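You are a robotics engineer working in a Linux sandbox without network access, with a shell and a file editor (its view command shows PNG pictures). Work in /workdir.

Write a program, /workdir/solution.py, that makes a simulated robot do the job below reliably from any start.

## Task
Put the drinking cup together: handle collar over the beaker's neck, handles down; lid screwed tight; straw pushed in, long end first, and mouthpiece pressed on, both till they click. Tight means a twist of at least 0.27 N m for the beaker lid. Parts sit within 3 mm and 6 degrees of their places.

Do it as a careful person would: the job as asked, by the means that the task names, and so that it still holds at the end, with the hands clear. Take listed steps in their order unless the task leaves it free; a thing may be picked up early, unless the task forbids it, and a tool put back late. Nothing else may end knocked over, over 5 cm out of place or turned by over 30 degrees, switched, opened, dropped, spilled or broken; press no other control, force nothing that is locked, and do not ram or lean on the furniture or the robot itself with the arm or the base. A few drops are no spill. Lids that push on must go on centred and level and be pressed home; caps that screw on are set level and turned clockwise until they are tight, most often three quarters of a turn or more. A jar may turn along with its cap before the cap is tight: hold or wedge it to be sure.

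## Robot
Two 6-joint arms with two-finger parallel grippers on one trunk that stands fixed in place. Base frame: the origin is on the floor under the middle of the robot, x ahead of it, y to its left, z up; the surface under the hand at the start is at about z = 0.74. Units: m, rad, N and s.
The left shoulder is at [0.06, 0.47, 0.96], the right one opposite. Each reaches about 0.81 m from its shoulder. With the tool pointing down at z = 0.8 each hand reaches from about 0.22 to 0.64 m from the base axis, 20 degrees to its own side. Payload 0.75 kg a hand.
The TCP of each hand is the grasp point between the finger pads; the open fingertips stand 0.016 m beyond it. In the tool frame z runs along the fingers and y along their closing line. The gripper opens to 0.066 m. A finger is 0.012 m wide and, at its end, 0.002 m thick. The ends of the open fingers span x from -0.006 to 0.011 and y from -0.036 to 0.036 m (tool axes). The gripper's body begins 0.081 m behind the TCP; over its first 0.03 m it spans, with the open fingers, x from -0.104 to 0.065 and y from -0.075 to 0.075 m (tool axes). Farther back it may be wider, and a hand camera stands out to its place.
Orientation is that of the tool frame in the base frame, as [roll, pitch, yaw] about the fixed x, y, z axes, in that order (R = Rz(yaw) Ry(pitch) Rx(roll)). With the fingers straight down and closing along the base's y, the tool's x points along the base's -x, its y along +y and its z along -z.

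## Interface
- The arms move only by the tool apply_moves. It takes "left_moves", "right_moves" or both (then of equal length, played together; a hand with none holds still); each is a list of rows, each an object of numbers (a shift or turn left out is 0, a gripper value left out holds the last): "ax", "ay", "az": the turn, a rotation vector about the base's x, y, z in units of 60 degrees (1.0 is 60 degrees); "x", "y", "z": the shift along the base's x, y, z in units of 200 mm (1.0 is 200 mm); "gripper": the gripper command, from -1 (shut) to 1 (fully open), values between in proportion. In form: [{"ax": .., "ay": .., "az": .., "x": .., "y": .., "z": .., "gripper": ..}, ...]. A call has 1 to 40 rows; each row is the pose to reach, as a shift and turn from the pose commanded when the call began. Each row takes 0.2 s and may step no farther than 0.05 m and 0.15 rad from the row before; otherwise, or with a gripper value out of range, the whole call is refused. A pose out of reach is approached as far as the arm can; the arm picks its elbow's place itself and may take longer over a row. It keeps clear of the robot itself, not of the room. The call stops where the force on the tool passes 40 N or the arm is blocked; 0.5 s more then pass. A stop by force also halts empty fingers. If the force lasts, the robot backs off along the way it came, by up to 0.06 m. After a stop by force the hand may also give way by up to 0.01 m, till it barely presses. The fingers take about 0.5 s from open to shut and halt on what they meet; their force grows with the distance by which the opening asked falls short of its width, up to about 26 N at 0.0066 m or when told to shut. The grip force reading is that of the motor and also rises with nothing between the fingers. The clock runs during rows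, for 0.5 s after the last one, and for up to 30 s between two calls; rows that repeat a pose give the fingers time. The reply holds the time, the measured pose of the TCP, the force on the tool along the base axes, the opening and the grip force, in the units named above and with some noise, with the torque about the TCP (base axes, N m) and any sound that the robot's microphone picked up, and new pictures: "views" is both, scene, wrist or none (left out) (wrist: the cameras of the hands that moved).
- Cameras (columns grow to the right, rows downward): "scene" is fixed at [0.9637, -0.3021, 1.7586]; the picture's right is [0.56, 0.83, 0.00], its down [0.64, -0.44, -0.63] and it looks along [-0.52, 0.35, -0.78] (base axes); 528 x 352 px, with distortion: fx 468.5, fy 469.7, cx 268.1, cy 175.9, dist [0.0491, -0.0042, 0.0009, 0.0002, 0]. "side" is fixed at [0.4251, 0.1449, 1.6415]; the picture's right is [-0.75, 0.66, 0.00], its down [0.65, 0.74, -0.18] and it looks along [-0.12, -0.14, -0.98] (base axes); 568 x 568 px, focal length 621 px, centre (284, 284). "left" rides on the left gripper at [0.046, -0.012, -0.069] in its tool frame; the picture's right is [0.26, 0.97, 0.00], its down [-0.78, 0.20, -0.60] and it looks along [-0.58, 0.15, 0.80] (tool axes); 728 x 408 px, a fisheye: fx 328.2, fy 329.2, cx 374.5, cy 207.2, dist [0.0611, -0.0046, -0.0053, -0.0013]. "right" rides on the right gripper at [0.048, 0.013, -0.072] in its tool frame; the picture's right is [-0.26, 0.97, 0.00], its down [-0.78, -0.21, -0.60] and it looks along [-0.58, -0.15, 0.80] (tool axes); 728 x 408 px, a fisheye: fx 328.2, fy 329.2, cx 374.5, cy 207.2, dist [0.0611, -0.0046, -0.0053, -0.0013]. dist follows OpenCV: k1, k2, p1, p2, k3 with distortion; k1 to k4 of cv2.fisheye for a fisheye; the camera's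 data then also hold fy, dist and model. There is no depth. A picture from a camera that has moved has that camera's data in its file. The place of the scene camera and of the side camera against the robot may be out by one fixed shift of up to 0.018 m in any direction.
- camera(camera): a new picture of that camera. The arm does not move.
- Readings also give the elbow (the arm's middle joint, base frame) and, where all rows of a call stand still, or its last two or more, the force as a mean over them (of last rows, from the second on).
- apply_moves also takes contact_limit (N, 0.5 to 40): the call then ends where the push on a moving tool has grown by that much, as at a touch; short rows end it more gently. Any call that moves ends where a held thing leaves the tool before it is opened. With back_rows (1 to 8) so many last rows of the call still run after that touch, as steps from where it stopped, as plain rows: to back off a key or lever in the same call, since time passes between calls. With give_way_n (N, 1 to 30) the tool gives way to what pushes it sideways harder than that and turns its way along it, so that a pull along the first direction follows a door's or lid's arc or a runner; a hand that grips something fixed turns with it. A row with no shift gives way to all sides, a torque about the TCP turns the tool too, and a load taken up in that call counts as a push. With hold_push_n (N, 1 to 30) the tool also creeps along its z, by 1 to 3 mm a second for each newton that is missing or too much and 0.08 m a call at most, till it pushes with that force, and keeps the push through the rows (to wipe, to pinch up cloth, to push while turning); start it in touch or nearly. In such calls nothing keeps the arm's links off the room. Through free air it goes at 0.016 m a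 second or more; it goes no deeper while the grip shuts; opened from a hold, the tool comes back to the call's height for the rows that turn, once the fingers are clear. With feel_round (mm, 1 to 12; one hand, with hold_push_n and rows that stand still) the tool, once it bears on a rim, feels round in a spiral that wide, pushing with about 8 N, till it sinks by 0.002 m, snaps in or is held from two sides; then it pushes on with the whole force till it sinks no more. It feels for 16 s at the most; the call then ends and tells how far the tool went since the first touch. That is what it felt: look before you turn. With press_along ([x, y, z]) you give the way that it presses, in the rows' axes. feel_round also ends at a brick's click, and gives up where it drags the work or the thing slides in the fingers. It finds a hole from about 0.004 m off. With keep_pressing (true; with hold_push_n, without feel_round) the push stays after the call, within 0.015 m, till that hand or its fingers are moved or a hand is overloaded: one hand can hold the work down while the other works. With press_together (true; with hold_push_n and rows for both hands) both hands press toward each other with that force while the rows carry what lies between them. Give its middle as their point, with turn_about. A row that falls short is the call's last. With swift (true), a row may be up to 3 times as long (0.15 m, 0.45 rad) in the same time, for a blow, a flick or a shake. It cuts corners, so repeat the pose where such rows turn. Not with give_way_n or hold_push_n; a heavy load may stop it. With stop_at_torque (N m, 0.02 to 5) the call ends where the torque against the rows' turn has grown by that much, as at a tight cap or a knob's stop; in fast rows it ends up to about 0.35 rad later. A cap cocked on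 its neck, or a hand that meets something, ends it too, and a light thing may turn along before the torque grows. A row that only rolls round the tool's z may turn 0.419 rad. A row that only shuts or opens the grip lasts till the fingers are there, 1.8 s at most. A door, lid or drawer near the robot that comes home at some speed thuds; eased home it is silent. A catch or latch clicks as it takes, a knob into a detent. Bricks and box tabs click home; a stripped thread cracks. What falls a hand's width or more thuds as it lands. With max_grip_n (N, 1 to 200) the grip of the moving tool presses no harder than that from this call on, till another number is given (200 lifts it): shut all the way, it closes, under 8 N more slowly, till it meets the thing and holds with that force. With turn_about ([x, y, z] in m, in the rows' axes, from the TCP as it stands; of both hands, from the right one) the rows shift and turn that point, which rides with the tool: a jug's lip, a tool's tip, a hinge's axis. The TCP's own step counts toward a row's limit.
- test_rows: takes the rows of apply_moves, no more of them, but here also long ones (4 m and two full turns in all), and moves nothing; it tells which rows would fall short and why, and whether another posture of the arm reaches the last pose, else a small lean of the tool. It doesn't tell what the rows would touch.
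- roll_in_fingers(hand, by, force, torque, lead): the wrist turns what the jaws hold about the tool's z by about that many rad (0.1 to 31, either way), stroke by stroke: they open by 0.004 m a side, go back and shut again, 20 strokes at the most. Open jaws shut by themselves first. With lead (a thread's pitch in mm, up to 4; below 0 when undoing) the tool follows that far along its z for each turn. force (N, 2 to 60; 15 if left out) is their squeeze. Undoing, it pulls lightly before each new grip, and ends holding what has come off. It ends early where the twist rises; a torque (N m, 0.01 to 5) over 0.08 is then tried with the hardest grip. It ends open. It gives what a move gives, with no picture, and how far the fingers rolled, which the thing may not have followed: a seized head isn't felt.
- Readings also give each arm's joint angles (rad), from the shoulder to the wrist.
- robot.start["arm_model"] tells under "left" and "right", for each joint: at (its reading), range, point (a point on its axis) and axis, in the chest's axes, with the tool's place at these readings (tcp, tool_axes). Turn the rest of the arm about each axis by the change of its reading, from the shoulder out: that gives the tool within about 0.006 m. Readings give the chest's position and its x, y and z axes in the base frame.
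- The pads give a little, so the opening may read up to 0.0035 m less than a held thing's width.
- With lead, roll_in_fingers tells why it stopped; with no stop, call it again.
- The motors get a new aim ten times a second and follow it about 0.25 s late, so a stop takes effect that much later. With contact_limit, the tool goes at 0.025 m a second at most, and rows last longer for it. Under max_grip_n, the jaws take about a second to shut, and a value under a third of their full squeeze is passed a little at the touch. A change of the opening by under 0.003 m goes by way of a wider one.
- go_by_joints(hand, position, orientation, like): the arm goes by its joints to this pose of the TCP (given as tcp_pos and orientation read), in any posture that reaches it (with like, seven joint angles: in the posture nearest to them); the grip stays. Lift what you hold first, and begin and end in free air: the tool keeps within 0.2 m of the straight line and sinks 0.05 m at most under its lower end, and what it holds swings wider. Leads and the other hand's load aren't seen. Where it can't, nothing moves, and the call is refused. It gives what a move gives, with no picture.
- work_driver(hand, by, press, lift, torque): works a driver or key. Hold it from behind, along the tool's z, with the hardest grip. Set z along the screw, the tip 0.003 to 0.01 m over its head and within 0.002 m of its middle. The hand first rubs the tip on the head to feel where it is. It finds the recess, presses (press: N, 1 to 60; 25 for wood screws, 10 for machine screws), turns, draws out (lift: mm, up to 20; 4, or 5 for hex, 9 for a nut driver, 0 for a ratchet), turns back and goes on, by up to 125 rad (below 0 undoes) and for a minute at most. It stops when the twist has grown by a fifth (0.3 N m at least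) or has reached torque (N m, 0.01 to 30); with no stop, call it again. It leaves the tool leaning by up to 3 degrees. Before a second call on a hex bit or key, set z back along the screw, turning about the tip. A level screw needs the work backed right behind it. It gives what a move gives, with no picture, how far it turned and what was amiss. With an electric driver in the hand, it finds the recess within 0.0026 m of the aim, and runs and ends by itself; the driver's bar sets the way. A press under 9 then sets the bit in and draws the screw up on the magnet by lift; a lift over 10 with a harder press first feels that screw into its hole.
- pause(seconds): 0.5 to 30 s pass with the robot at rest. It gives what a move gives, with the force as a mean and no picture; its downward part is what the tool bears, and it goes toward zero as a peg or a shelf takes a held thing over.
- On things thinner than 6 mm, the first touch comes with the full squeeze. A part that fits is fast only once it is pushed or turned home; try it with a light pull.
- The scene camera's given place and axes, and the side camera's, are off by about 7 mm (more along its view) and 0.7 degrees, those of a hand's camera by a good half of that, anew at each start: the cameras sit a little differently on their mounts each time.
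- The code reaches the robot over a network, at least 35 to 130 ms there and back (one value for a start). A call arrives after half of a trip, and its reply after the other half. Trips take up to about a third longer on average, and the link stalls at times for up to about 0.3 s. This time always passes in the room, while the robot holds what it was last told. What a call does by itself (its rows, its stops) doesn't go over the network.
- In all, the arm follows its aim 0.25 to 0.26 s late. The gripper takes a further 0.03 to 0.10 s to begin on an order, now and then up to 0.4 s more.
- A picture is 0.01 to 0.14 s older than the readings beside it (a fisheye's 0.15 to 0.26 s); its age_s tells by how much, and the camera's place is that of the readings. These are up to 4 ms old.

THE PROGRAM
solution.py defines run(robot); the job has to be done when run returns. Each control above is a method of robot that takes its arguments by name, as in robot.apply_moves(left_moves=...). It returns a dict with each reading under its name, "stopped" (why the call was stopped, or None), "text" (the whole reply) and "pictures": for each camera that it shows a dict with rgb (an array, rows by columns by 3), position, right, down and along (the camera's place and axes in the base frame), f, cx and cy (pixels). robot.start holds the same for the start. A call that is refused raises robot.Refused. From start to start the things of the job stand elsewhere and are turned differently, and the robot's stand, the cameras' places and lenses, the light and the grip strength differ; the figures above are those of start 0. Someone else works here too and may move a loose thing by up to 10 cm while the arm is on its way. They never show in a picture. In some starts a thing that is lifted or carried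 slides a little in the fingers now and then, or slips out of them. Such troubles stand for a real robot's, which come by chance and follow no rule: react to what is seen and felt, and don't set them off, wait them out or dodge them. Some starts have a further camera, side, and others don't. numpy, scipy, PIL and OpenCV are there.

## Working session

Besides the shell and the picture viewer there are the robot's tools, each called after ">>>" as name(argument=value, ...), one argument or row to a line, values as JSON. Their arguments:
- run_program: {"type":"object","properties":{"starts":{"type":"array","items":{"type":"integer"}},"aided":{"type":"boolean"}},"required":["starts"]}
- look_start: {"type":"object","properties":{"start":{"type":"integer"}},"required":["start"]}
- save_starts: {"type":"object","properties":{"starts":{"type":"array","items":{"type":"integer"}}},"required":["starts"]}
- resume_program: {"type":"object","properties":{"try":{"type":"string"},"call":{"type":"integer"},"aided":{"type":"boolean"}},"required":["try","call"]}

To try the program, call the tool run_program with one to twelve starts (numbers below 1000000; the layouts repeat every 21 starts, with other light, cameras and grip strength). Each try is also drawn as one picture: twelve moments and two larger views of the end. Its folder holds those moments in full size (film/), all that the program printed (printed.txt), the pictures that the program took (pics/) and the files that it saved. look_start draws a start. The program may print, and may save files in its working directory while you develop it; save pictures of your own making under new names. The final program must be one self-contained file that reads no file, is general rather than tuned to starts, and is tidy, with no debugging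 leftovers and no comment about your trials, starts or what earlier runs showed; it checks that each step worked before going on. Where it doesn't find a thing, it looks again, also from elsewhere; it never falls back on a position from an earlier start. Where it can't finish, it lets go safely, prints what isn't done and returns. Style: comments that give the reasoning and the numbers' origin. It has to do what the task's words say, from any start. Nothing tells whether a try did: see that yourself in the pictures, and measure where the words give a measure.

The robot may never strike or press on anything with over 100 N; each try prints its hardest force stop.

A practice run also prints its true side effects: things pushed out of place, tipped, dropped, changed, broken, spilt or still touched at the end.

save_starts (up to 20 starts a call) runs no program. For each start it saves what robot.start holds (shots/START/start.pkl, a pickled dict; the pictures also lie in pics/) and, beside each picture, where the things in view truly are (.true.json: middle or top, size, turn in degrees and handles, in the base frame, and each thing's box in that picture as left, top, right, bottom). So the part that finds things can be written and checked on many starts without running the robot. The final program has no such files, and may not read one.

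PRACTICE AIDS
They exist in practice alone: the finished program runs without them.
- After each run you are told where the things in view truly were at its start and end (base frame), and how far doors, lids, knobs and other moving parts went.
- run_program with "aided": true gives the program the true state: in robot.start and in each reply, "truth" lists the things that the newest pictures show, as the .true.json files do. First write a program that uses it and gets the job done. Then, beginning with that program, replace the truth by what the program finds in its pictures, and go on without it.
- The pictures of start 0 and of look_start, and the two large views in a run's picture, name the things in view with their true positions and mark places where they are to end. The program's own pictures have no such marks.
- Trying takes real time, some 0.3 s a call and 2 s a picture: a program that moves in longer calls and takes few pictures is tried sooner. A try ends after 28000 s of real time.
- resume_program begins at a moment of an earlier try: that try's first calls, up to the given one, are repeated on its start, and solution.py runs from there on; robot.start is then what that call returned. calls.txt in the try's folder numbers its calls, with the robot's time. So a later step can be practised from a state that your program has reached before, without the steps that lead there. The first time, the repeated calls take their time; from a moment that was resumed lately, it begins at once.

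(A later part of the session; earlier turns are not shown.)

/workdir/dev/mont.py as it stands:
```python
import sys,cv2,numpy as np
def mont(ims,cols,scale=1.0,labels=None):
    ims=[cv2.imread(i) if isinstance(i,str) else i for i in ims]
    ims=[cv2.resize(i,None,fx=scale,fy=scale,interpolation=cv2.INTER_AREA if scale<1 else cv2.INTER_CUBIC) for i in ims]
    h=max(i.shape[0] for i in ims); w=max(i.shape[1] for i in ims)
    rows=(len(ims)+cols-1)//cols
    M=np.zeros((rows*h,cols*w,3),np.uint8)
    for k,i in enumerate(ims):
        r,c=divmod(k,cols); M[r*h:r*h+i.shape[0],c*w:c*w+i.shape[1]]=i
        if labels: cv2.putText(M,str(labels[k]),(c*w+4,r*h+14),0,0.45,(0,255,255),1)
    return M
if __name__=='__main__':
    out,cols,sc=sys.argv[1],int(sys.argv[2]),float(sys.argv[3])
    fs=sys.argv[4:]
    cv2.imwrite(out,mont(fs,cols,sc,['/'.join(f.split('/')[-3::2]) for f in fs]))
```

>>> run_program(
  starts=[0,12,15,21,25],
  aided=true,
)

```text
start 0: the program ran to its end; ended at 85 s after 87 calls; force stops 0; side effects: none; picture: runs/005_start0/film.png
truly, at the start (base frame, m): drinking beaker middle [0.392, 0.052, 0.789], turned -74.0 degrees; handle collar middle [0.559, 0.17, 0.771], turned -169.0 degrees; beaker lid middle [0.4, 0.181, 0.753], turned -23.0 degrees; valve straw middle [0.468, -0.081, 0.808], turned -61.0 degrees; mouthpiece middle [0.49, -0.119, 0.778], turned -61.0 degrees; foam ball middle [0.476, -0.201, 0.772], turned -87.0 degrees; straw holder middle [0.479, -0.1, 0.756], turned -61.0 degrees; second target rod middle [0.552, -0.196, 0.774], turned to -0.0 degrees (shut 0.0, open 8.0); lid middle [0.58, 0.33, 0.9], turned -60.0 degrees; tumbler middle [0.445, 0.33, 0.786], turned -90.0 degrees; travel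 mug middle [0.58, 0.33, 0.816], turned -60.0 degrees; foam ball middle [0.641, -0.087, 0.772], turned -83.0 degrees; foam ball middle [0.508, -0.392, 0.773], turned -75.0 degrees; fifth target rod middle [0.567, -0.377, 0.774], turned to 0.0 degrees (shut 0.0, open 8.0); first target rod middle [0.701, -0.08, 0.774], turned to -0.0 degrees (shut 0.0, open 8.0)
truly, at the end (base frame, m): drinking beaker middle [0.392, 0.052, 0.789], turned -74.0 degrees; handle collar middle [0.559, 0.17, 0.771], turned -169.0 degrees; beaker lid middle [0.4, 0.181, 0.753], turned -23.0 degrees; valve straw middle [0.468, -0.081, 0.808], turned -61.0 degrees; mouthpiece middle [0.49, -0.119, 0.778], turned -61.0 degrees; foam ball middle [0.476, -0.202, 0.77], turned -87.0 degrees; tumbler middle [0.445, 0.33, 0.786], turned -90.0 degrees; straw holder middle [0.479, -0.1, 0.756], turned -61.0 degrees; lid middle [0.58, 0.33, 0.9], turned -60.0 degrees; second target rod middle [0.552, -0.197, 0.772], turned to -0.2 degrees (shut 0.0, open 8.0); travel mug middle [0.58, 0.33, 0.816], turned -60.0 degrees; wooden peg middle [0.43, 0.5, 0.77], turned -90.0 degrees; foam ball middle [0.508, -0.392, 0.773], turned -75.0 degrees; foam ball middle [0.641, -0.087, 0.772], turned -83.0 degrees; fifth target rod middle [0.567, -0.377, 0.774], turned to 0.0 degrees (shut 0.0, open 8.0); wooden peg middle [0.43, 0.57, 0.77], turned -90.0 degrees
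truly, parts that move: second target rod turns from 0 (shut) to 8 (open) degrees: -0 at the start, -0.2 to -0 on the way, -0.2 at the end; fifth target rod turns from 0 (shut) to 8 (open) degrees: 0 at the start, 0 to 0 on the way, 0 at the end; first target rod turns from 0 (shut) to 8 (open) degrees: -0 at the start, -0 to -0 on the way, -0 at the end; seventh target button slides from 0 (shut) to 3 (open) mm: -0 at the start, -0 to -0 on the way, -0 at the end; sixth target button slides from 0 (shut) to 3 (open) mm: -0 at the start, -0 to -0 on the way, -0 at the end; fifth servo bracket turns from -1 (shut) to 90 (open) degrees: -1.4 at the start, -1.4 to -1.4 on the way, -1.4 at the end; second servo bracket turns from -1 (shut) to 90 (open) degrees: -1.2 at the start, -1.5 to -1.2 on the way, -1.5 at the end
07 1.411 0.    0.862 0.   ] dq [-0.     0.009 -0.006  0.005  0.014 -0.007] None 17.9
gbj left [ 0.541  0.43   1.846 -0.     0.255  0.   ] dq [-0.     0.033 -0.001 -0.01   0.01   0.01 ] None 20.6
gbj left [ 0.541  0.558  1.336 -0.     0.899 -1.571] dq [-0.     0.006  0.015 -0.003 -0.007  0.009] None 23.9
gbj left [ 0.9    0.504  1.215 -0.     1.423 -0.   ] dq [ 0.001  0.037  0.012  0.    -0.004 -0.005] None 27.0
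gbj left [ 0.9    0.675  1.157 -0.     1.31   0.   ] dq [ 0.001  0.004  0.018  0.     0.004 -0.003] None 29.3
gbj left [ 0.9    0.278  2.019 -0.     0.321  0.   ] dq [ 0.001  0.031 -0.003 -0.012  0.012  0.014] None 32.4
gbj left [ 0.9    0.325  2.41   0.    -0.64  -0.   ] dq [ 0.001  0.003 -0.001 -0.     0.012  0.   ] None 35.5
gbj left [ 0.9    0.551  2.429  0.    -1.06  -0.   ] dq [ 0.002 -0.001 -0.001  0.003  0.016 -0.002] None 38.0
gbj left [ 0.9    0.098  1.867 -0.     0.828  0.   ] dq [-0.003  0.026  0.018  0.    -0.009 -0.   ] None 42.1
gbj left [ 0.9   -0.063  1.847 -0.     1.358  0.   ] dq [-0.001  0.021  0.014 -0.002 -0.005  0.002] None 44.8
gbj right [ 0.762  0.371  1.261  0.     1.51  -0.   ] dq [ 0.001  0.006  0.015 -0.003  0.003  0.003] None 47.5
gbj right [0.762 0.648 1.103 0.    1.391 0.   ] dq [ 0.001  0.005  0.018 -0.003  0.004  0.002] None 49.9
gbj right [ 0.762  0.396  1.741 -0.     0.481  0.   ] dq [ 0.001  0.035 -0.006  0.005  0.009 -0.003] None 53.0
gbj right [ 0.762  0.446  2.142 -0.    -0.494  0.   ] dq [ 0.002  0.004 -0.004  0.002  0.014 -0.   ] None 56.1
gbj right [ 0.762  0.601  2.193 -0.    -0.962  0.   ] dq [ 0.001  0.001 -0.001  0.003  0.016  0.002] None 58.7
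gbj right [ 0.685  0.476  2.211  0.    -0.593 -0.   ] dq [ 0.001  0.027 -0.001 -0.002  0.001 -0.002] None 61.2
gbj right [ 0.685  0.493  1.822  0.     0.303 -0.   ] dq [ 0.003  0.006  0.014 -0.007 -0.003  0.005] None 64.2
gbj right [ 0.685  0.602  1.481  0.     0.884 -0.   ] dq [ 0.001  0.004  0.02   0.002 -0.006  0.   ] None 67.0
gbj right [ 1.004  0.361  1.486 -0.     0.945  0.   ] dq [ 0.003  0.035  0.008  0.     0.006 -0.002] None 69.4
gbj right [1.004 0.495 1.497 0.    0.626 1.047] dq [ 0.001  0.006  0.002 -0.003  0.004 -0.009] None 72.2
gbj right [ 1.004  0.495  1.497  0.     0.626 -1.047] dq [ 0.001  0.009  0.006 -0.005  0.002  0.012] None 75.8
gbj right [ 1.004  0.559  2.092  0.    -0.731 -0.   ] dq [ 0.001  0.005 -0.001 -0.002  0.008 -0.005] None 79.4
gbj right [1.004 0.212 1.496 0.    1.434 0.   ] dq [-0.     0.031  0.012  0.002  0.001 -0.002] None 83.9

start 12: the program ran to its end; ended at 86 s after 87 calls; force stops 0; side effects: none; picture: runs/005_start12/film.png
truly, at the start (base frame, m): drinking beaker middle [0.394, 0.027, 0.789], turned -105.0 degrees; handle collar middle [0.568, 0.071, 0.771], turned 25.0 degrees; beaker lid middle [0.414, 0.181, 0.753], turned -31.0 degrees; valve straw middle [0.496, -0.07, 0.808], turned -94.0 degrees; mouthpiece middle [0.493, -0.114, 0.778], turned -94.0 degrees; foam ball middle [0.476, -0.201, 0.772], turned -87.0 degrees; straw holder middle [0.494, -0.092, 0.756], turned -94.0 degrees; tumbler middle [0.445, 0.33, 0.786], turned -90.0 degrees; lid middle [0.58, 0.33, 0.9], turned -60.0 degrees; second target rod middle [0.552, -0.196, 0.774], turned to -0.0 degrees (shut 0.0, open 8.0); travel mug middle [0.58, 0.33, 0.816], turned -60.0 degrees; foam ball middle [0.641, -0.087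, 0.772], turned -83.0 degrees; foam ball middle [0.508, -0.392, 0.773], turned -75.0 degrees; fifth target rod middle [0.567, -0.377, 0.774], turned to 0.0 degrees (shut 0.0, open 8.0); wooden peg middle [0.43, 0.5, 0.77], turned -90.0 degrees
truly, at the end (base frame, m): drinking beaker middle [0.394, 0.027, 0.789], turned -105.0 degrees; handle collar middle [0.568, 0.071, 0.771], turned 25.0 degrees; beaker lid middle [0.456, 0.215, 0.753], turned -28.0 degrees; valve straw middle [0.496, -0.07, 0.808], turned -94.0 degrees; mouthpiece middle [0.493, -0.114, 0.778], turned -94.0 degrees; foam ball middle [0.476, -0.201, 0.772], turned -87.0 degrees; tumbler middle [0.445, 0.33, 0.786], turned -90.0 degrees; straw holder middle [0.494, -0.092, 0.756], turned -94.0 degrees; lid middle [0.58, 0.33, 0.9], turned -60.0 degrees; second target rod middle [0.552, -0.196, 0.773], turned to 0.0 degrees (shut 0.0, open 8.0); travel mug middle [0.58, 0.33, 0.816], turned -60.0 degrees; foam ball middle [0.508, -0.392, 0.773], turned -75.0 degrees; wooden peg middle [0.43, 0.5, 0.77], turned -90.0 degrees; foam ball middle [0.641, -0.087, 0.772], turned -83.0 degrees; fifth target rod middle [0.567, -0.377, 0.774], turned to 0.0 degrees (shut 0.0, open 8.0)
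truly, parts that move: second target rod turns from 0 (shut) to 8 (open) degrees: -0 at the start, -0 to -0 on the way, 0 at the end; fifth target rod turns from 0 (shut) to 8 (open) degrees: 0 at the start, 0 to 0 on the way, 0 at the end; first target rod turns from 0 (shut) to 8 (open) degrees: -0 at the start, -0 to -0 on the way, -0 at the end; seventh target button slides from 0 (shut) to 3 (open) mm: -0 at the start, -0 to -0 on the way, -0 at the end; sixth target button slides from 0 (shut) to 3 (open) mm: -0 at the start, -0 to -0 on the way, -0 at the end; first servo bracket turns from -2 (shut) to 90 (open) degrees: -1.6 at the start, -1.6 to -1.6 on the way, -1.6 at the end; second servo bracket turns from -1 (shut) to 90 (open) degrees: -1.2 at the start, -1.2 to -1.2 on the way, -1.2 at the end; fifth servo bracket turns from -1 (shut) to 90 (open) degrees: -1.4 at the start, -1.4 to -1.4 on the way, -1.4 at the end
0.976 -0.     1.064  0.   ] dq [ 0.002  0.012 -0.011 -0.002  0.016  0.005] None 17.8
gbj left [ 0.666  0.598  1.538 -0.     0.394  0.   ] dq [ 0.002  0.037 -0.002 -0.007  0.013  0.01 ] None 20.7
gbj left [ 0.666  0.818  0.867 -0.     1.108 -1.571] dq [ 0.002  0.006  0.02  -0.003 -0.007  0.009] None 23.9
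gbj left [ 0.925  0.588  1.072 -0.     1.481  0.   ] dq [ 0.     0.037  0.001  0.    -0.004 -0.01 ] None 27.1
gbj left [ 0.925  0.762  0.998 -0.     1.382  0.   ] dq [-0.002  0.004  0.02  -0.002  0.    -0.002] None 29.4
gbj left [ 0.925  0.331  1.931  0.     0.355 -0.   ] dq [-0.002  0.03  -0.002 -0.01   0.012  0.01 ] None 32.6
gbj left [ 0.925  0.359  2.332 -0.    -0.597  0.   ] dq [ 0.002  0.006 -0.002  0.003  0.005 -0.003] None 35.8
gbj left [ 0.925  0.567  2.353  0.    -1.001 -0.   ] dq [ 0.     0.002 -0.002  0.002  0.017 -0.002] None 38.3
gbj left [ 0.925  0.161  1.781 -0.     0.85  -0.   ] dq [ 0.002  0.027  0.018  0.002 -0.009 -0.002] None 42.4
gbj left [ 0.925  0.004  1.768 -0.     1.369 -0.   ] dq [ 0.002  0.027  0.012  0.    -0.002 -0.003] None 45.1
gbj right [0.742 0.481 1.085 0.    1.575 0.   ] dq [ 0.002  0.004  0.016 -0.002  0.001  0.003] None 47.8
gbj right [0.742 0.775 0.872 0.    1.494 0.   ] dq [ 0.002  0.005  0.016 -0.002  0.005  0.003] None 50.2
gbj right [ 0.742  0.475  1.607 -0.     0.536  0.   ] dq [-0.     0.035 -0.001 -0.003  0.009  0.003] None 53.4
gbj right [ 0.742  0.499  2.028 -0.    -0.433  0.   ] dq [-0.002  0.004 -0.002 -0.002  0.014  0.003] None 56.5
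gbj right [ 0.742  0.638  2.084  0.    -0.889  0.   ] dq [-0.     0.006 -0.002  0.005  0.011 -0.003] None 59.1
gbj right [ 0.688  0.485  2.19  -0.    -0.58   0.   ] dq [ 0.001  0.03  -0.001 -0.005 -0.003  0.005] None 61.5
gbj right [ 0.688  0.506  1.797 -0.     0.315 -0.   ] dq [ 0.003  0.014  0.011 -0.01   0.001  0.01 ] None 64.6
gbj right [ 0.688  0.618  1.451 -0.     0.898  0.   ] dq [ 0.003  0.005  0.015  0.    -0.004 -0.002] None 67.4
gbj right [ 0.979  0.297  1.584  0.     0.911 -0.   ] dq [ 0.002  0.033 -0.003  0.002  0.004 -0.005] None 69.8
gbj right [0.979 0.435 1.598 0.    0.584 1.047] dq [-0.     0.005  0.002 -0.003  0.009  0.002] None 72.7
gbj right [ 0.979  0.435  1.598  0.     0.584 -1.047] dq [-0.     0.008  0.006 -0.005  0.001  0.002] None 76.3
gbj right [ 0.979  0.527  2.171  0.    -0.778 -0.   ] dq [-0.003  0.004 -0.003 -0.     0.017 -0.005] None 79.9
gbj right [ 0.979  0.147  1.586  0.     1.409 -0.   ] dq [ 0.002  0.022  0.018  0.002 -0.008 -0.002] None 84.5

start 15: the program ran to its end; ended at 79 s after 87 calls; force stops 0; side effects: none; picture: runs/005_start15/film.png
truly, at the start (base frame, m): drinking beaker middle [0.353, 0.016, 0.789], turned -173.0 degrees; handle collar middle [0.604, 0.085, 0.771], turned 19.0 degrees; beaker lid middle [0.448, 0.173, 0.753], turned -8.0 degrees; valve straw middle [0.469, -0.068, 0.808], turned -81.0 degrees; mouthpiece middle [0.476, -0.112, 0.778], turned -81.0 degrees; foam ball middle [0.476, -0.201, 0.772], turned -87.0 degrees; straw holder middle [0.472, -0.09, 0.756], turned -81.0 degrees; tumbler middle [0.445, 0.33, 0.786], turned -90.0 degrees; second target rod middle [0.552, -0.196, 0.774], turned to -0.0 degrees (shut 0.0, open 8.0); lid middle [0.58, 0.33, 0.9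], turned -60.0 degrees
truly, at the end (base frame, m): drinking beaker middle [0.353, 0.016, 0.789], turned -173.0 degrees; handle collar middle [0.554, 0.145, 0.763], turned -4.0 degrees; beaker lid middle [0.448, 0.173, 0.753], turned -8.0 degrees; valve straw middle [0.469, -0.068, 0.808], turned -81.0 degrees; mouthpiece middle [0.476, -0.112, 0.778], turned -81.0 degrees; foam ball middle [0.476, -0.204, 0.77], turned -86.0 degrees; straw holder middle [0.472, -0.09, 0.756], turned -81.0 degrees; tumbler middle [0.445, 0.33, 0.786], turned -90.0 degrees; second target rod middle [0.552, -0.199, 0.772], turned to -0.7 degrees (shut 0.0, open 8.0); lid middle [0.58, 0.33, 0.9], turned -60.0 degrees; foam ball middle [0.508, -0.392, 0.773], turned -75.0 degrees; travel mug middle [0.58, 0.33, 0.816], turned -60.0 degrees; wooden peg middle [0.43, 0.5, 0.77], turned -90.0 degrees; fifth target rod middle [0.567, -0.377, 0.774], turned to 0.0 degrees (shut 0.0, open 8.0)
truly, parts that move: second target rod turns from 0 (shut) to 8 (open) degrees: -0 at the start, -0.7 to -0 on the way, -0.7 at the end; first target rod turns from 0 (shut) to 8 (open) degrees: -0 at the start, -0 to -0 on the way, -0 at the end; seventh target button slides from 0 (shut) to 3 (open) mm: -0 at the start, -0 to -0 on the way, -0 at the end; sixth target button slides from 0 (shut) to 3 (open) mm: -0 at the start, -0 to -0 on the way, -0 at the end; first servo bracket turns from -2 (shut) to 90 (open) degrees: -1.6 at the start, -1.6 to -1.6 on the way, -1.6 at the end; fifth target rod turns from 0 (shut) to 8 (open) degrees: 0 at the start, 0 to 0 on the way, 0 at the end; second servo bracket turns from -1 (shut) to 90 (open) degrees: -1.2 at the start, -1.5 to -1.2 on the way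, -1.5 at the end; fifth servo bracket turns from -1 (shut) to 90 (open) degrees: -1.4 at the start, -1.4 to -1.4 on the way, -1.4 at the end
616  0.945  0.775  0.     1.16  -0.   ] dq [ 0.     0.013 -0.011 -0.     0.015  0.   ] None 16.6
gbj left [ 0.616  0.658  1.426  0.     0.446 -0.   ] dq [ 0.     0.042 -0.007 -0.007  0.015  0.007] None 19.2
gbj left [ 0.616  0.946  0.624 -0.     1.223 -1.571] dq [ 0.     0.009  0.015 -0.002 -0.003  0.004] None 22.2
gbj left [ 0.998  0.529  1.173 -0.     1.44  -0.   ] dq [ 0.     0.036  0.     0.    -0.004  0.   ] None 25.2
gbj left [ 0.998  0.701  1.11  -0.     1.331  0.   ] dq [ 0.     0.004  0.017  0.     0.006 -0.   ] None 27.3
gbj left [ 0.998  0.295  1.992  0.     0.331 -0.   ] dq [ 0.     0.03  -0.004  0.003  0.015 -0.003] None 30.2
gbj left [ 0.998  0.335  2.386 -0.    -0.627  0.   ] dq [ 0.     0.002 -0.005  0.005  0.016 -0.003] None 33.1
gbj left [ 0.998  0.556  2.405  0.    -1.042  0.   ] dq [-0.001  0.001 -0.003  0.003  0.012 -0.002] None 35.4
gbj left [ 0.998  0.117  1.841 -0.     0.834  0.   ] dq [ 0.     0.03   0.013  0.003 -0.    -0.005] None 39.4
gbj left [ 0.998 -0.042  1.823 -0.     1.361 -0.   ] dq [ 0.     0.023  0.015  0.    -0.005  0.002] None 41.8
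gbj right [ 0.777  0.408  1.203  0.     1.531 -0.   ] dq [0.    0.007 0.005 0.002 0.007 0.003] None 44.4
gbj right [ 0.777  0.689  1.029  0.     1.423 -0.   ] dq [-0.002  0.006  0.018  0.002  0.005  0.   ] None 46.6
gbj right [0.777 0.423 1.695 0.    0.5   0.   ] dq [ 0.001  0.034 -0.002 -0.009  0.011  0.009] None 49.4
gbj right [ 0.777  0.464  2.103  0.    -0.473 -0.   ] dq [ 0.     0.004 -0.003 -0.002  0.014  0.   ] None 52.4
gbj right [ 0.777  0.613  2.156 -0.    -0.936  0.   ] dq [ 0.     0.003 -0.001 -0.003  0.013  0.002] None 54.7
gbj right [ 0.711  0.466  2.235  0.    -0.607  0.   ] dq [ 0.001  0.028 -0.001  0.003 -0.004 -0.005] None 56.9
gbj right [0.711 0.478 1.85  0.    0.29  0.   ] dq [ 0.001  0.007  0.011 -0.014 -0.     0.012] None 59.8
gbj right [ 0.711  0.583  1.515 -0.     0.869  0.   ] dq [-0.001  0.003  0.019  0.005 -0.007 -0.009] None 62.3
gbj right [ 1.028  0.2    1.727 -0.     0.866 -0.   ] dq [ 0.002  0.029 -0.001 -0.002  0.001  0.002] None 64.5
gbj right [1.028 0.345 1.747 0.    0.526 1.047] dq [ 0.002  0.004  0.004 -0.     0.006 -0.005] None 67.1
gbj right [ 1.028  0.345  1.747  0.     0.526 -1.047] dq [-0.     0.008  0.005 -0.003  0.001  0.003] None 70.5
gbj right [ 1.028  0.482  2.291  0.    -0.854 -0.   ] dq [ 0.002  0.005 -0.001 -0.003  0.006 -0.002] None 73.9
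gbj right [1.028 0.045 1.718 0.    1.378 0.   ] dq [-0.     0.023  0.015  0.    -0.004 -0.   ] None 78.2

start 21: the program ran to its end; ended at 85 s after 87 calls; force stops 0; side effects: none; picture: runs/005_start21/film.png
truly, at the start (base frame, m): drinking beaker middle [0.392, 0.052, 0.789], turned -74.0 degrees; handle collar middle [0.559, 0.17, 0.771], turned -169.0 degrees; beaker lid middle [0.4, 0.181, 0.753], turned -23.0 degrees; valve straw middle [0.468, -0.081, 0.808], turned -61.0 degrees; mouthpiece middle [0.489, -0.12, 0.778], turned -61.0 degrees; foam ball middle [0.476, -0.201, 0.772], turned -87.0 degrees; straw holder middle [0.479, -0.1, 0.756], turned -61.0 degrees; lid middle [0.58, 0.33, 0.9], turned -60.0 degrees; second target rod middle [0.552, -0.196, 0.774], turned to -0.0 degrees (shut 0.0, open 8.0); tumbler middle [0.445, 0.33, 0.786], turned -90.0 degrees; travel mug middle [0.58, 0.33, 0.816], turned -60.0 degrees; foam ball middle [0.641, -0.087, 0.772], turned -83.0 degrees; foam ball middle [0.508, -0.392, 0.773], turned -75.0 degrees; fifth target rod middle [0.567, -0.377, 0.774], turned to 0.0 degrees (shut 0.0, open 8.0)
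truly, at the end (base frame, m): drinking beaker middle [0.392, 0.052, 0.789], turned -74.0 degrees; handle collar middle [0.559, 0.17, 0.771], turned -169.0 degrees; beaker lid middle [0.4, 0.181, 0.753], turned -23.0 degrees; valve straw middle [0.468, -0.081, 0.808], turned -61.0 degrees; mouthpiece middle [0.489, -0.12, 0.778], turned -61.0 degrees; foam ball middle [0.476, -0.202, 0.77], turned -86.0 degrees; tumbler middle [0.445, 0.33, 0.786], turned -90.0 degrees; straw holder middle [0.479, -0.1, 0.756], turned -61.0 degrees; lid middle [0.58, 0.33, 0.9], turned -60.0 degrees; second target rod middle [0.552, -0.198, 0.772], turned to -0.3 degrees (shut 0.0, open 8.0); travel mug middle [0.58, 0.33, 0.816], turned -60.0 degrees; wooden peg middle [0.43, 0.5, 0.77], turned -90.0 degrees; foam ball middle [0.508, -0.392, 0.773], turned -75.0 degrees; foam ball middle [0.641, -0.087, 0.772], turned -83.0 degrees; fifth target rod middle [0.567, -0.377, 0.774], turned to 0.0 degrees (shut 0.0, open 8.0); wooden peg middle [0.43, 0.57, 0.77], turned -90.0 degrees
truly, parts that move: second target rod turns from 0 (shut) to 8 (open) degrees: -0 at the start, -0.3 to -0 on the way, -0.3 at the end; fifth target rod turns from 0 (shut) to 8 (open) degrees: 0 at the start, 0 to 0 on the way, 0 at the end; seventh target button slides from 0 (shut) to 3 (open) mm: -0 at the start, -0 to -0 on the way, -0 at the end; sixth target button slides from 0 (shut) to 3 (open) mm: -0 at the start, -0 to -0 on the way, -0 at the end; first target rod turns from 0 (shut) to 8 (open) degrees: -0 at the start, -0 to -0 on the way, -0 at the end; fifth servo bracket turns from -1 (shut) to 90 (open) degrees: -1.4 at the start, -1.4 to -1.4 on the way, -1.4 at the end; second servo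 bracket turns from -1 (shut) to 90 (open) degrees: -1.2 at the start, -1.5 to -1.2 on the way, -1.5 at the end
07 1.411 0.    0.862 0.   ] dq [ 0.002  0.006  0.003 -0.     0.004 -0.   ] None 17.6
gbj left [ 0.541  0.43   1.846 -0.     0.255  0.   ] dq [ 0.002  0.034 -0.005 -0.007  0.012  0.009] None 20.3
gbj left [ 0.541  0.558  1.336 -0.     0.899 -1.571] dq [-0.     0.006  0.013 -0.002  0.002  0.004] None 23.5
gbj left [ 0.9    0.504  1.215 -0.     1.423 -0.   ] dq [-0.001  0.039  0.008  0.002 -0.001 -0.003] None 26.7
gbj left [ 0.9    0.675  1.157 -0.     1.31   0.   ] dq [-0.001  0.006  0.014  0.002  0.006 -0.002] None 28.9
gbj left [ 0.9    0.278  2.019 -0.     0.321  0.   ] dq [-0.001  0.029 -0.003 -0.007  0.011  0.01 ] None 32.1
gbj left [ 0.9    0.325  2.41   0.    -0.64  -0.   ] dq [ 0.001  0.003 -0.003 -0.002  0.012 -0.003] None 35.2
gbj left [ 0.9    0.551  2.429  0.    -1.06  -0.   ] dq [-0.001  0.001 -0.003 -0.002  0.013  0.   ] None 37.7
gbj left [ 0.9    0.098  1.867 -0.     0.828  0.   ] dq [-0.003  0.026  0.011 -0.003  0.001  0.002] None 41.9
gbj left [ 0.9   -0.063  1.847 -0.     1.358  0.   ] dq [-0.003  0.023  0.014  0.    -0.004 -0.002] None 44.5
gbj right [ 0.762  0.371  1.261  0.     1.51  -0.   ] dq [ 0.002  0.006 -0.003 -0.002  0.005  0.003] None 47.2
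gbj right [0.762 0.648 1.103 0.    1.391 0.   ] dq [ 0.002  0.006  0.016 -0.002  0.005 -0.   ] None 49.6
gbj right [ 0.762  0.396  1.741 -0.     0.481  0.   ] dq [ 0.002  0.032 -0.001 -0.005  0.006  0.007] None 52.6
gbj right [ 0.762  0.446  2.142 -0.    -0.494  0.   ] dq [-0.001  0.003 -0.004 -0.01   0.014  0.005] None 55.8
gbj right [ 0.762  0.601  2.193 -0.    -0.962  0.   ] dq [ 0.001  0.001 -0.003  0.002  0.02  -0.   ] None 58.4
gbj right [ 0.684  0.474  2.217  0.    -0.596  0.   ] dq [ 0.004  0.029 -0.002  0.003 -0.001 -0.003] None 60.9
gbj right [ 0.684  0.49   1.828 -0.     0.3    0.   ] dq [ 0.002  0.004  0.017  0.01  -0.003 -0.01 ] None 63.9
gbj right [ 0.684  0.597  1.489  0.     0.881 -0.   ] dq [-0.     0.003  0.021 -0.003 -0.01   0.005] None 66.6
gbj right [ 1.004  0.361  1.486 -0.     0.945  0.   ] dq [ 0.003  0.032  0.013  0.002 -0.001 -0.003] None 69.1
gbj right [1.004 0.495 1.497 0.    0.626 1.047] dq [ 0.001  0.004  0.002 -0.     0.002 -0.003] None 71.8
gbj right [ 1.004  0.495  1.497  0.     0.626 -1.047] dq [ 0.001  0.009  0.004 -0.003  0.002  0.009] None 75.5
gbj right [ 1.004  0.559  2.092  0.    -0.731 -0.   ] dq [ 0.003  0.006 -0.001 -0.002  0.001 -0.005] None 79.2
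gbj right [1.004 0.212 1.496 0.    1.434 0.   ] dq [-0.     0.027  0.014  0.    -0.001 -0.002] None 83.6

start 25: the program ran to its end; ended at 80 s after 87 calls; force stops 0; side effects: none; picture: runs/005_start25/film.png
truly, at the start (base frame, m): drinking beaker middle [0.424, 0.068, 0.789], turned 36.0 degrees; handle collar middle [0.579, 0.093, 0.771], turned -94.0 degrees; beaker lid middle [0.388, 0.232, 0.753], turned 62.0 degrees; valve straw middle [0.48, -0.082, 0.808], turned -91.0 degrees; mouthpiece middle [0.479, -0.126, 0.778], turned -91.0 degrees; foam ball middle [0.476, -0.201, 0.772], turned -87.0 degrees; straw holder middle [0.48, -0.104, 0.756], turned -91.0 degrees; second target rod middle [0.552, -0.196, 0.774], turned to -0.0 degrees (shut 0.0, open 8.0); tumbler middle [0.445, 0.33, 0.786], turned -90.0 degrees; lid middle [0.58, 0.33, 0.9], turned -60.0 degrees; foam ball middle [0.508, -0.392, 0.773], turned -75.0 degrees; travel mug middle [0.58, 0.33, 0.816], turned -60.0 degrees; foam ball middle [0.641, -0.087, 0.772], turned -83.0 degrees; fifth target rod middle [0.567, -0.377, 0.774], turned to 0.0 degrees (shut 0.0, open 8.0); first target rod middle [0.701, -0.08, 0.774], turned to -0.0 degrees (shut 0.0, open 8.0)
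truly, at the end (base frame, m): drinking beaker middle [0.424, 0.068, 0.789], turned 36.0 degrees; handle collar middle [0.579, 0.093, 0.771], turned -94.0 degrees; beaker lid middle [0.453, 0.215, 0.753], turned 70.0 degrees; valve straw middle [0.48, -0.082, 0.808], turned -91.0 degrees; mouthpiece middle [0.479, -0.126, 0.778], turned -91.0 degrees; straw holder middle [0.48, -0.104, 0.756], turned -91.0 degrees; foam ball middle [0.476, -0.204, 0.77], turned -86.0 degrees; tumbler middle [0.445, 0.33, 0.786], turned -90.0 degrees; lid middle [0.58, 0.33, 0.9], turned -60.0 degrees; second target rod middle [0.552, -0.199, 0.772], turned to -0.6 degrees (shut 0.0, open 8.0); travel mug middle [0.58, 0.33, 0.816], turned -60.0 degrees; foam ball middle [0.641, -0.087, 0.772], turned -83.0 degrees; wooden peg middle [0.43, 0.5, 0.77], turned -90.0 degrees; foam ball middle [0.508, -0.392, 0.773], turned -75.0 degrees; fifth target rod middle [0.567, -0.377, 0.774], turned to 0.0 degrees (shut 0.0, open 8.0); first target rod middle [0.701, -0.08, 0.774], turned to -0.0 degrees (shut 0.0, open 8.0)
truly, parts that move: second target rod turns from 0 (shut) to 8 (open) degrees: -0 at the start, -0.6 to -0 on the way, -0.6 at the end; fifth target rod turns from 0 (shut) to 8 (open) degrees: 0 at the start, 0 to 0 on the way, 0 at the end; first target rod turns from 0 (shut) to 8 (open) degrees: -0 at the start, -0 to -0 on the way, -0 at the end; seventh target button slides from 0 (shut) to 3 (open) mm: -0 at the start, -0 to -0 on the way, -0 at the end; sixth target button slides from 0 (shut) to 3 (open) mm: -0 at the start, -0 to -0 on the way, -0 at the end; first servo bracket turns from -2 (shut) to 90 (open) degrees: -1.6 at the start, -1.6 to -1.6 on the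 way, -1.6 at the end; second servo bracket turns from -1 (shut) to 90 (open) degrees: -1.2 at the start, -1.5 to -1.2 on the way, -1.5 at the end; fifth servo bracket turns from -1 (shut) to 90 (open) degrees: -1.4 at the start, -1.4 to -1.4 on the way, -1.4 at the end
bj left [ 0.628  0.821  1.013 -0.     1.046  0.   ] dq [-0.     0.006  0.003 -0.002  0.006 -0.   ] None 16.9
gbj left [ 0.628  0.586  1.562 -0.     0.383  0.   ] dq [-0.     0.037 -0.002 -0.01   0.011  0.01 ] None 19.5
gbj left [ 0.628  0.795  0.91  -0.     1.088 -1.571] dq [-0.     0.003  0.022  0.002 -0.008  0.002] None 22.6
gbj left [ 0.835  0.537  1.159 -0.     1.445  0.   ] dq [-0.002  0.039 -0.004 -0.002  0.002 -0.005] None 25.6
gbj left [ 0.835  0.708  1.096 -0.     1.337  0.   ] dq [-0.002  0.006  0.014 -0.002  0.009 -0.003] None 27.7
gbj left [0.835 0.3   1.984 0.    0.335 0.   ] dq [-0.002  0.03  -0.005  0.009  0.012 -0.012] None 30.7
gbj left [ 0.835  0.339  2.379  0.    -0.623 -0.   ] dq [-0.002  0.003 -0.002  0.003  0.009 -0.007] None 33.6
gbj left [ 0.835  0.557  2.398  0.    -1.036 -0.   ] dq [-0.002 -0.002 -0.     0.003  0.02  -0.005] None 36.0
gbj left [ 0.835  0.123  1.833 -0.     0.836  0.   ] dq [ 0.001  0.027  0.017  0.003 -0.007 -0.005] None 39.9
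gbj left [ 0.835 -0.036  1.815 -0.     1.362  0.   ] dq [ 0.003  0.022  0.016  0.002 -0.009 -0.003] None 42.4
gbj right [0.746 0.402 1.213 0.    1.527 0.   ] dq [ 0.003  0.003  0.019 -0.002 -0.009  0.009] None 44.9
gbj right [0.746 0.682 1.042 0.    1.418 0.   ] dq [ 0.003  0.007  0.014 -0.002  0.006  0.003] None 47.1
gbj right [ 0.746  0.418  1.703 -0.     0.496  0.   ] dq [ 0.003  0.036 -0.005  0.002  0.015 -0.003] None 50.1
gbj right [ 0.746  0.461  2.11   0.    -0.476 -0.   ] dq [ 0.001  0.005 -0.002  0.009  0.012 -0.003] None 53.0
gbj right [ 0.746  0.611  2.162  0.    -0.941 -0.   ] dq [ 0.001 -0.    -0.001  0.003  0.016  0.   ] None 55.4
gbj right [ 0.687  0.456  2.261  0.    -0.622 -0.   ] dq [ 0.002  0.029 -0.003  0.002 -0.003 -0.002] None 57.7
gbj right [ 0.687  0.462  1.88  -0.     0.276 -0.   ] dq [ 0.002  0.016  0.014  0.002 -0.    -0.005] None 60.5
gbj right [ 0.687  0.564  1.55  -0.     0.853  0.   ] dq [ 0.002  0.003  0.017  0.002 -0.007 -0.002] None 63.1
gbj right [ 0.976  0.466  1.318 -0.     1.008 -0.   ] dq [0.008 0.035 0.01  0.    0.006 0.002] None 65.3
gbj right [0.976 0.596 1.322 0.    0.7   1.047] dq [ 0.001  0.006  0.004 -0.     0.007 -0.   ] None 67.9
gbj right [ 0.976  0.596  1.322  0.     0.7   -1.047] dq [0.001 0.008 0.008 0.002 0.003 0.   ] None 71.3
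gbj right [ 0.976  0.611  1.964  0.    -0.656 -0.   ] dq [ 0.001  0.007 -0.001  0.002  0.014 -0.01 ] None 74.8
gbj right [0.976 0.319 1.34  0.    1.482 0.   ] dq [ 0.001  0.03   0.018  0.    -0.005 -0.   ] None 79.0
```

```bash
cd /workdir; python3 - <<'E'
import pickle,sys,cv2,numpy as np,json
sys.path.insert(0,'dev')
from mont import mont
for s,n in((12,'beaker lid'),(25,'beaker lid'),(15,'handle collar')):
    L=pickle.load(open(f'runs/005_start{s}/log.pkl','rb'));o=None
    for i,l in enumerate(L[:-1]):
        t=[(t['centre'],t['yaw'],t['tilt'],t['foot_top_z']) for t in l[2]['truth'] if t['name']==n]
        if t and t!=o:print(s,i,l[3]['time'],l[3]['left_tcp_pos'],t);o=t
ims=[L[i][2]['pictures']['left']['rgb'][:,120:620,::-1] for i in(5,6,8)]
L=pickle.load(open(f'runs/005_start12/log.pkl','rb'))
ims+=[L[i][2]['pictures']['left']['rgb'][:,120:620,::-1] for i in(6,7,8)]
cv2.imwrite('/tmp/a.png',mont(ims,3))
N={'handle collar':(160,200),'beaker lid':(200,250),'valve straw':(38,70),'mouthpiece':(10,38),'straw holder':(15,60),'foam ball':(280,340)}
S={n:[] for n in N};T=[]
for s in range(40):
  for c in('left','right'):
    im=cv2.imread(f'/workdir/shots/{s}/pics/000_{c}.png').astype(np.float32)
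    m=np.median(im[:200,150:550].reshape(-1,3),0);T.append(np.r_[m/m[1],m[1]])
    hsv=cv2.cvtColor(im/255,cv2.COLOR_BGR2HSV)
    for t in json.load(open(f'/workdir/shots/{s}/pics/000_{c}.true.json'))['things']:
        if t['name'] in N and 'box' in t:
            l,u,r,d=np.maximum(t['box'],0);h=hsv[u:d,l:r];a,b=N[t['name']]
            if not h.size:continue
            k=((h[...,0]>a)&(h[...,0]<b)&(h[...,1]>(.55 if t['name'][0] in 'vm' else .15))&(h[...,2]>.25)).astype(np.uint8);k=cv2.erode(k,np.ones((3,3)))>0
            if k.sum()>40:S[t['name']].append(np.percentile(h[k],[10,50,90],axis=0).T.ravel())
np.set_printoptions(precision=2,suppress=True,linewidth=150)
for n in S:print(n,len(S[n]));print(np.percentile(S[n],[2,50,98],axis=0))
print(np.percentile(T,[0,50,100],axis=0))
E
```

```text
12 0 2.6 [0.3506, 0.2321, 0.9401] [([0.414, 0.181, 0.753], -31.0, 0, [0.74, 0.766])]
12 2 7.2 [0.4014, 0.192, 0.7848] [([0.456, 0.215, 0.753], -28.0, 0, [0.74, 0.766])]
25 0 2.5 [0.3215, 0.279, 0.9425] [([0.388, 0.232, 0.753], 62.0, 0, [0.74, 0.766])]
25 2 6.8 [0.3751, 0.2415, 0.7862] [([0.453, 0.215, 0.753], 70.0, 0, [0.74, 0.766])]
15 0 2.6 [0.3834, 0.2216, 0.9477] [([0.604, 0.085, 0.771], 19.0, 0, [0.74, 0.802])]
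15 7 20.3 [0.5501, 0.123, 0.8258] [([0.554, 0.145, 0.763], -4.0, 65, [0.719, 0.807])]
handle collar 62
[[169.38 170.63 171.59   0.49   0.6    0.66   0.35   0.47   0.59]
 [177.59 178.38 179.29   0.53   0.64   0.71   0.44   0.66   0.84]
 [184.41 185.12 186.46   0.59   0.69   0.76   0.53   0.8    1.  ]]
beaker lid 77
[[213.4  215.37 217.23   0.29   0.37   0.61   0.34   0.72   0.76]
 [217.07 217.89 219.38   0.57   0.6    0.7    0.5    0.86   0.91]
 [219.47 222.27 225.01   0.64   0.67   0.77   0.65   1.     1.  ]]
valve straw 54
[[39.06 40.44 41.86  0.58  0.66  0.72  0.54  0.68  0.77]
 [41.86 44.74 47.09  0.66  0.75  0.81  0.72  0.87  0.94]
 [44.49 51.96 56.79  0.74  0.8   0.92  0.9   1.    1.  ]]
mouthpiece 49
[[22.2  23.   23.78  0.61  0.72  0.81  0.52  0.68  0.78]
 [24.73 26.16 28.07  0.69  0.81  0.87  0.7   0.86  0.94]
 [27.89 29.06 33.07  0.83  0.89  0.91  0.9   0.99  1.  ]]
straw holder 72
[[20.15 26.26 30.14  0.17  0.21  0.29  0.26  0.3   0.48]
 [30.22 34.54 42.56  0.32  0.4   0.68  0.6   0.9   0.97]
 [34.56 43.41 57.65  0.45  0.51  0.8   0.88  1.    1.  ]]
foam ball 145
[[295.67 300.   305.2    0.19   0.3    0.42   0.43   0.6    0.78]
 [302.07 312.93 319.4    0.32   0.44   0.52   0.64   0.94   0.99]
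 [319.86 325.17 329.73   0.47   0.52   0.57   0.84   1.     1.  ]]
[[ 0.85  1.    0.95 46.  ]
 [ 0.97  1.    1.06 56.  ]
 [ 1.08  1.    1.2  71.  ]]
```

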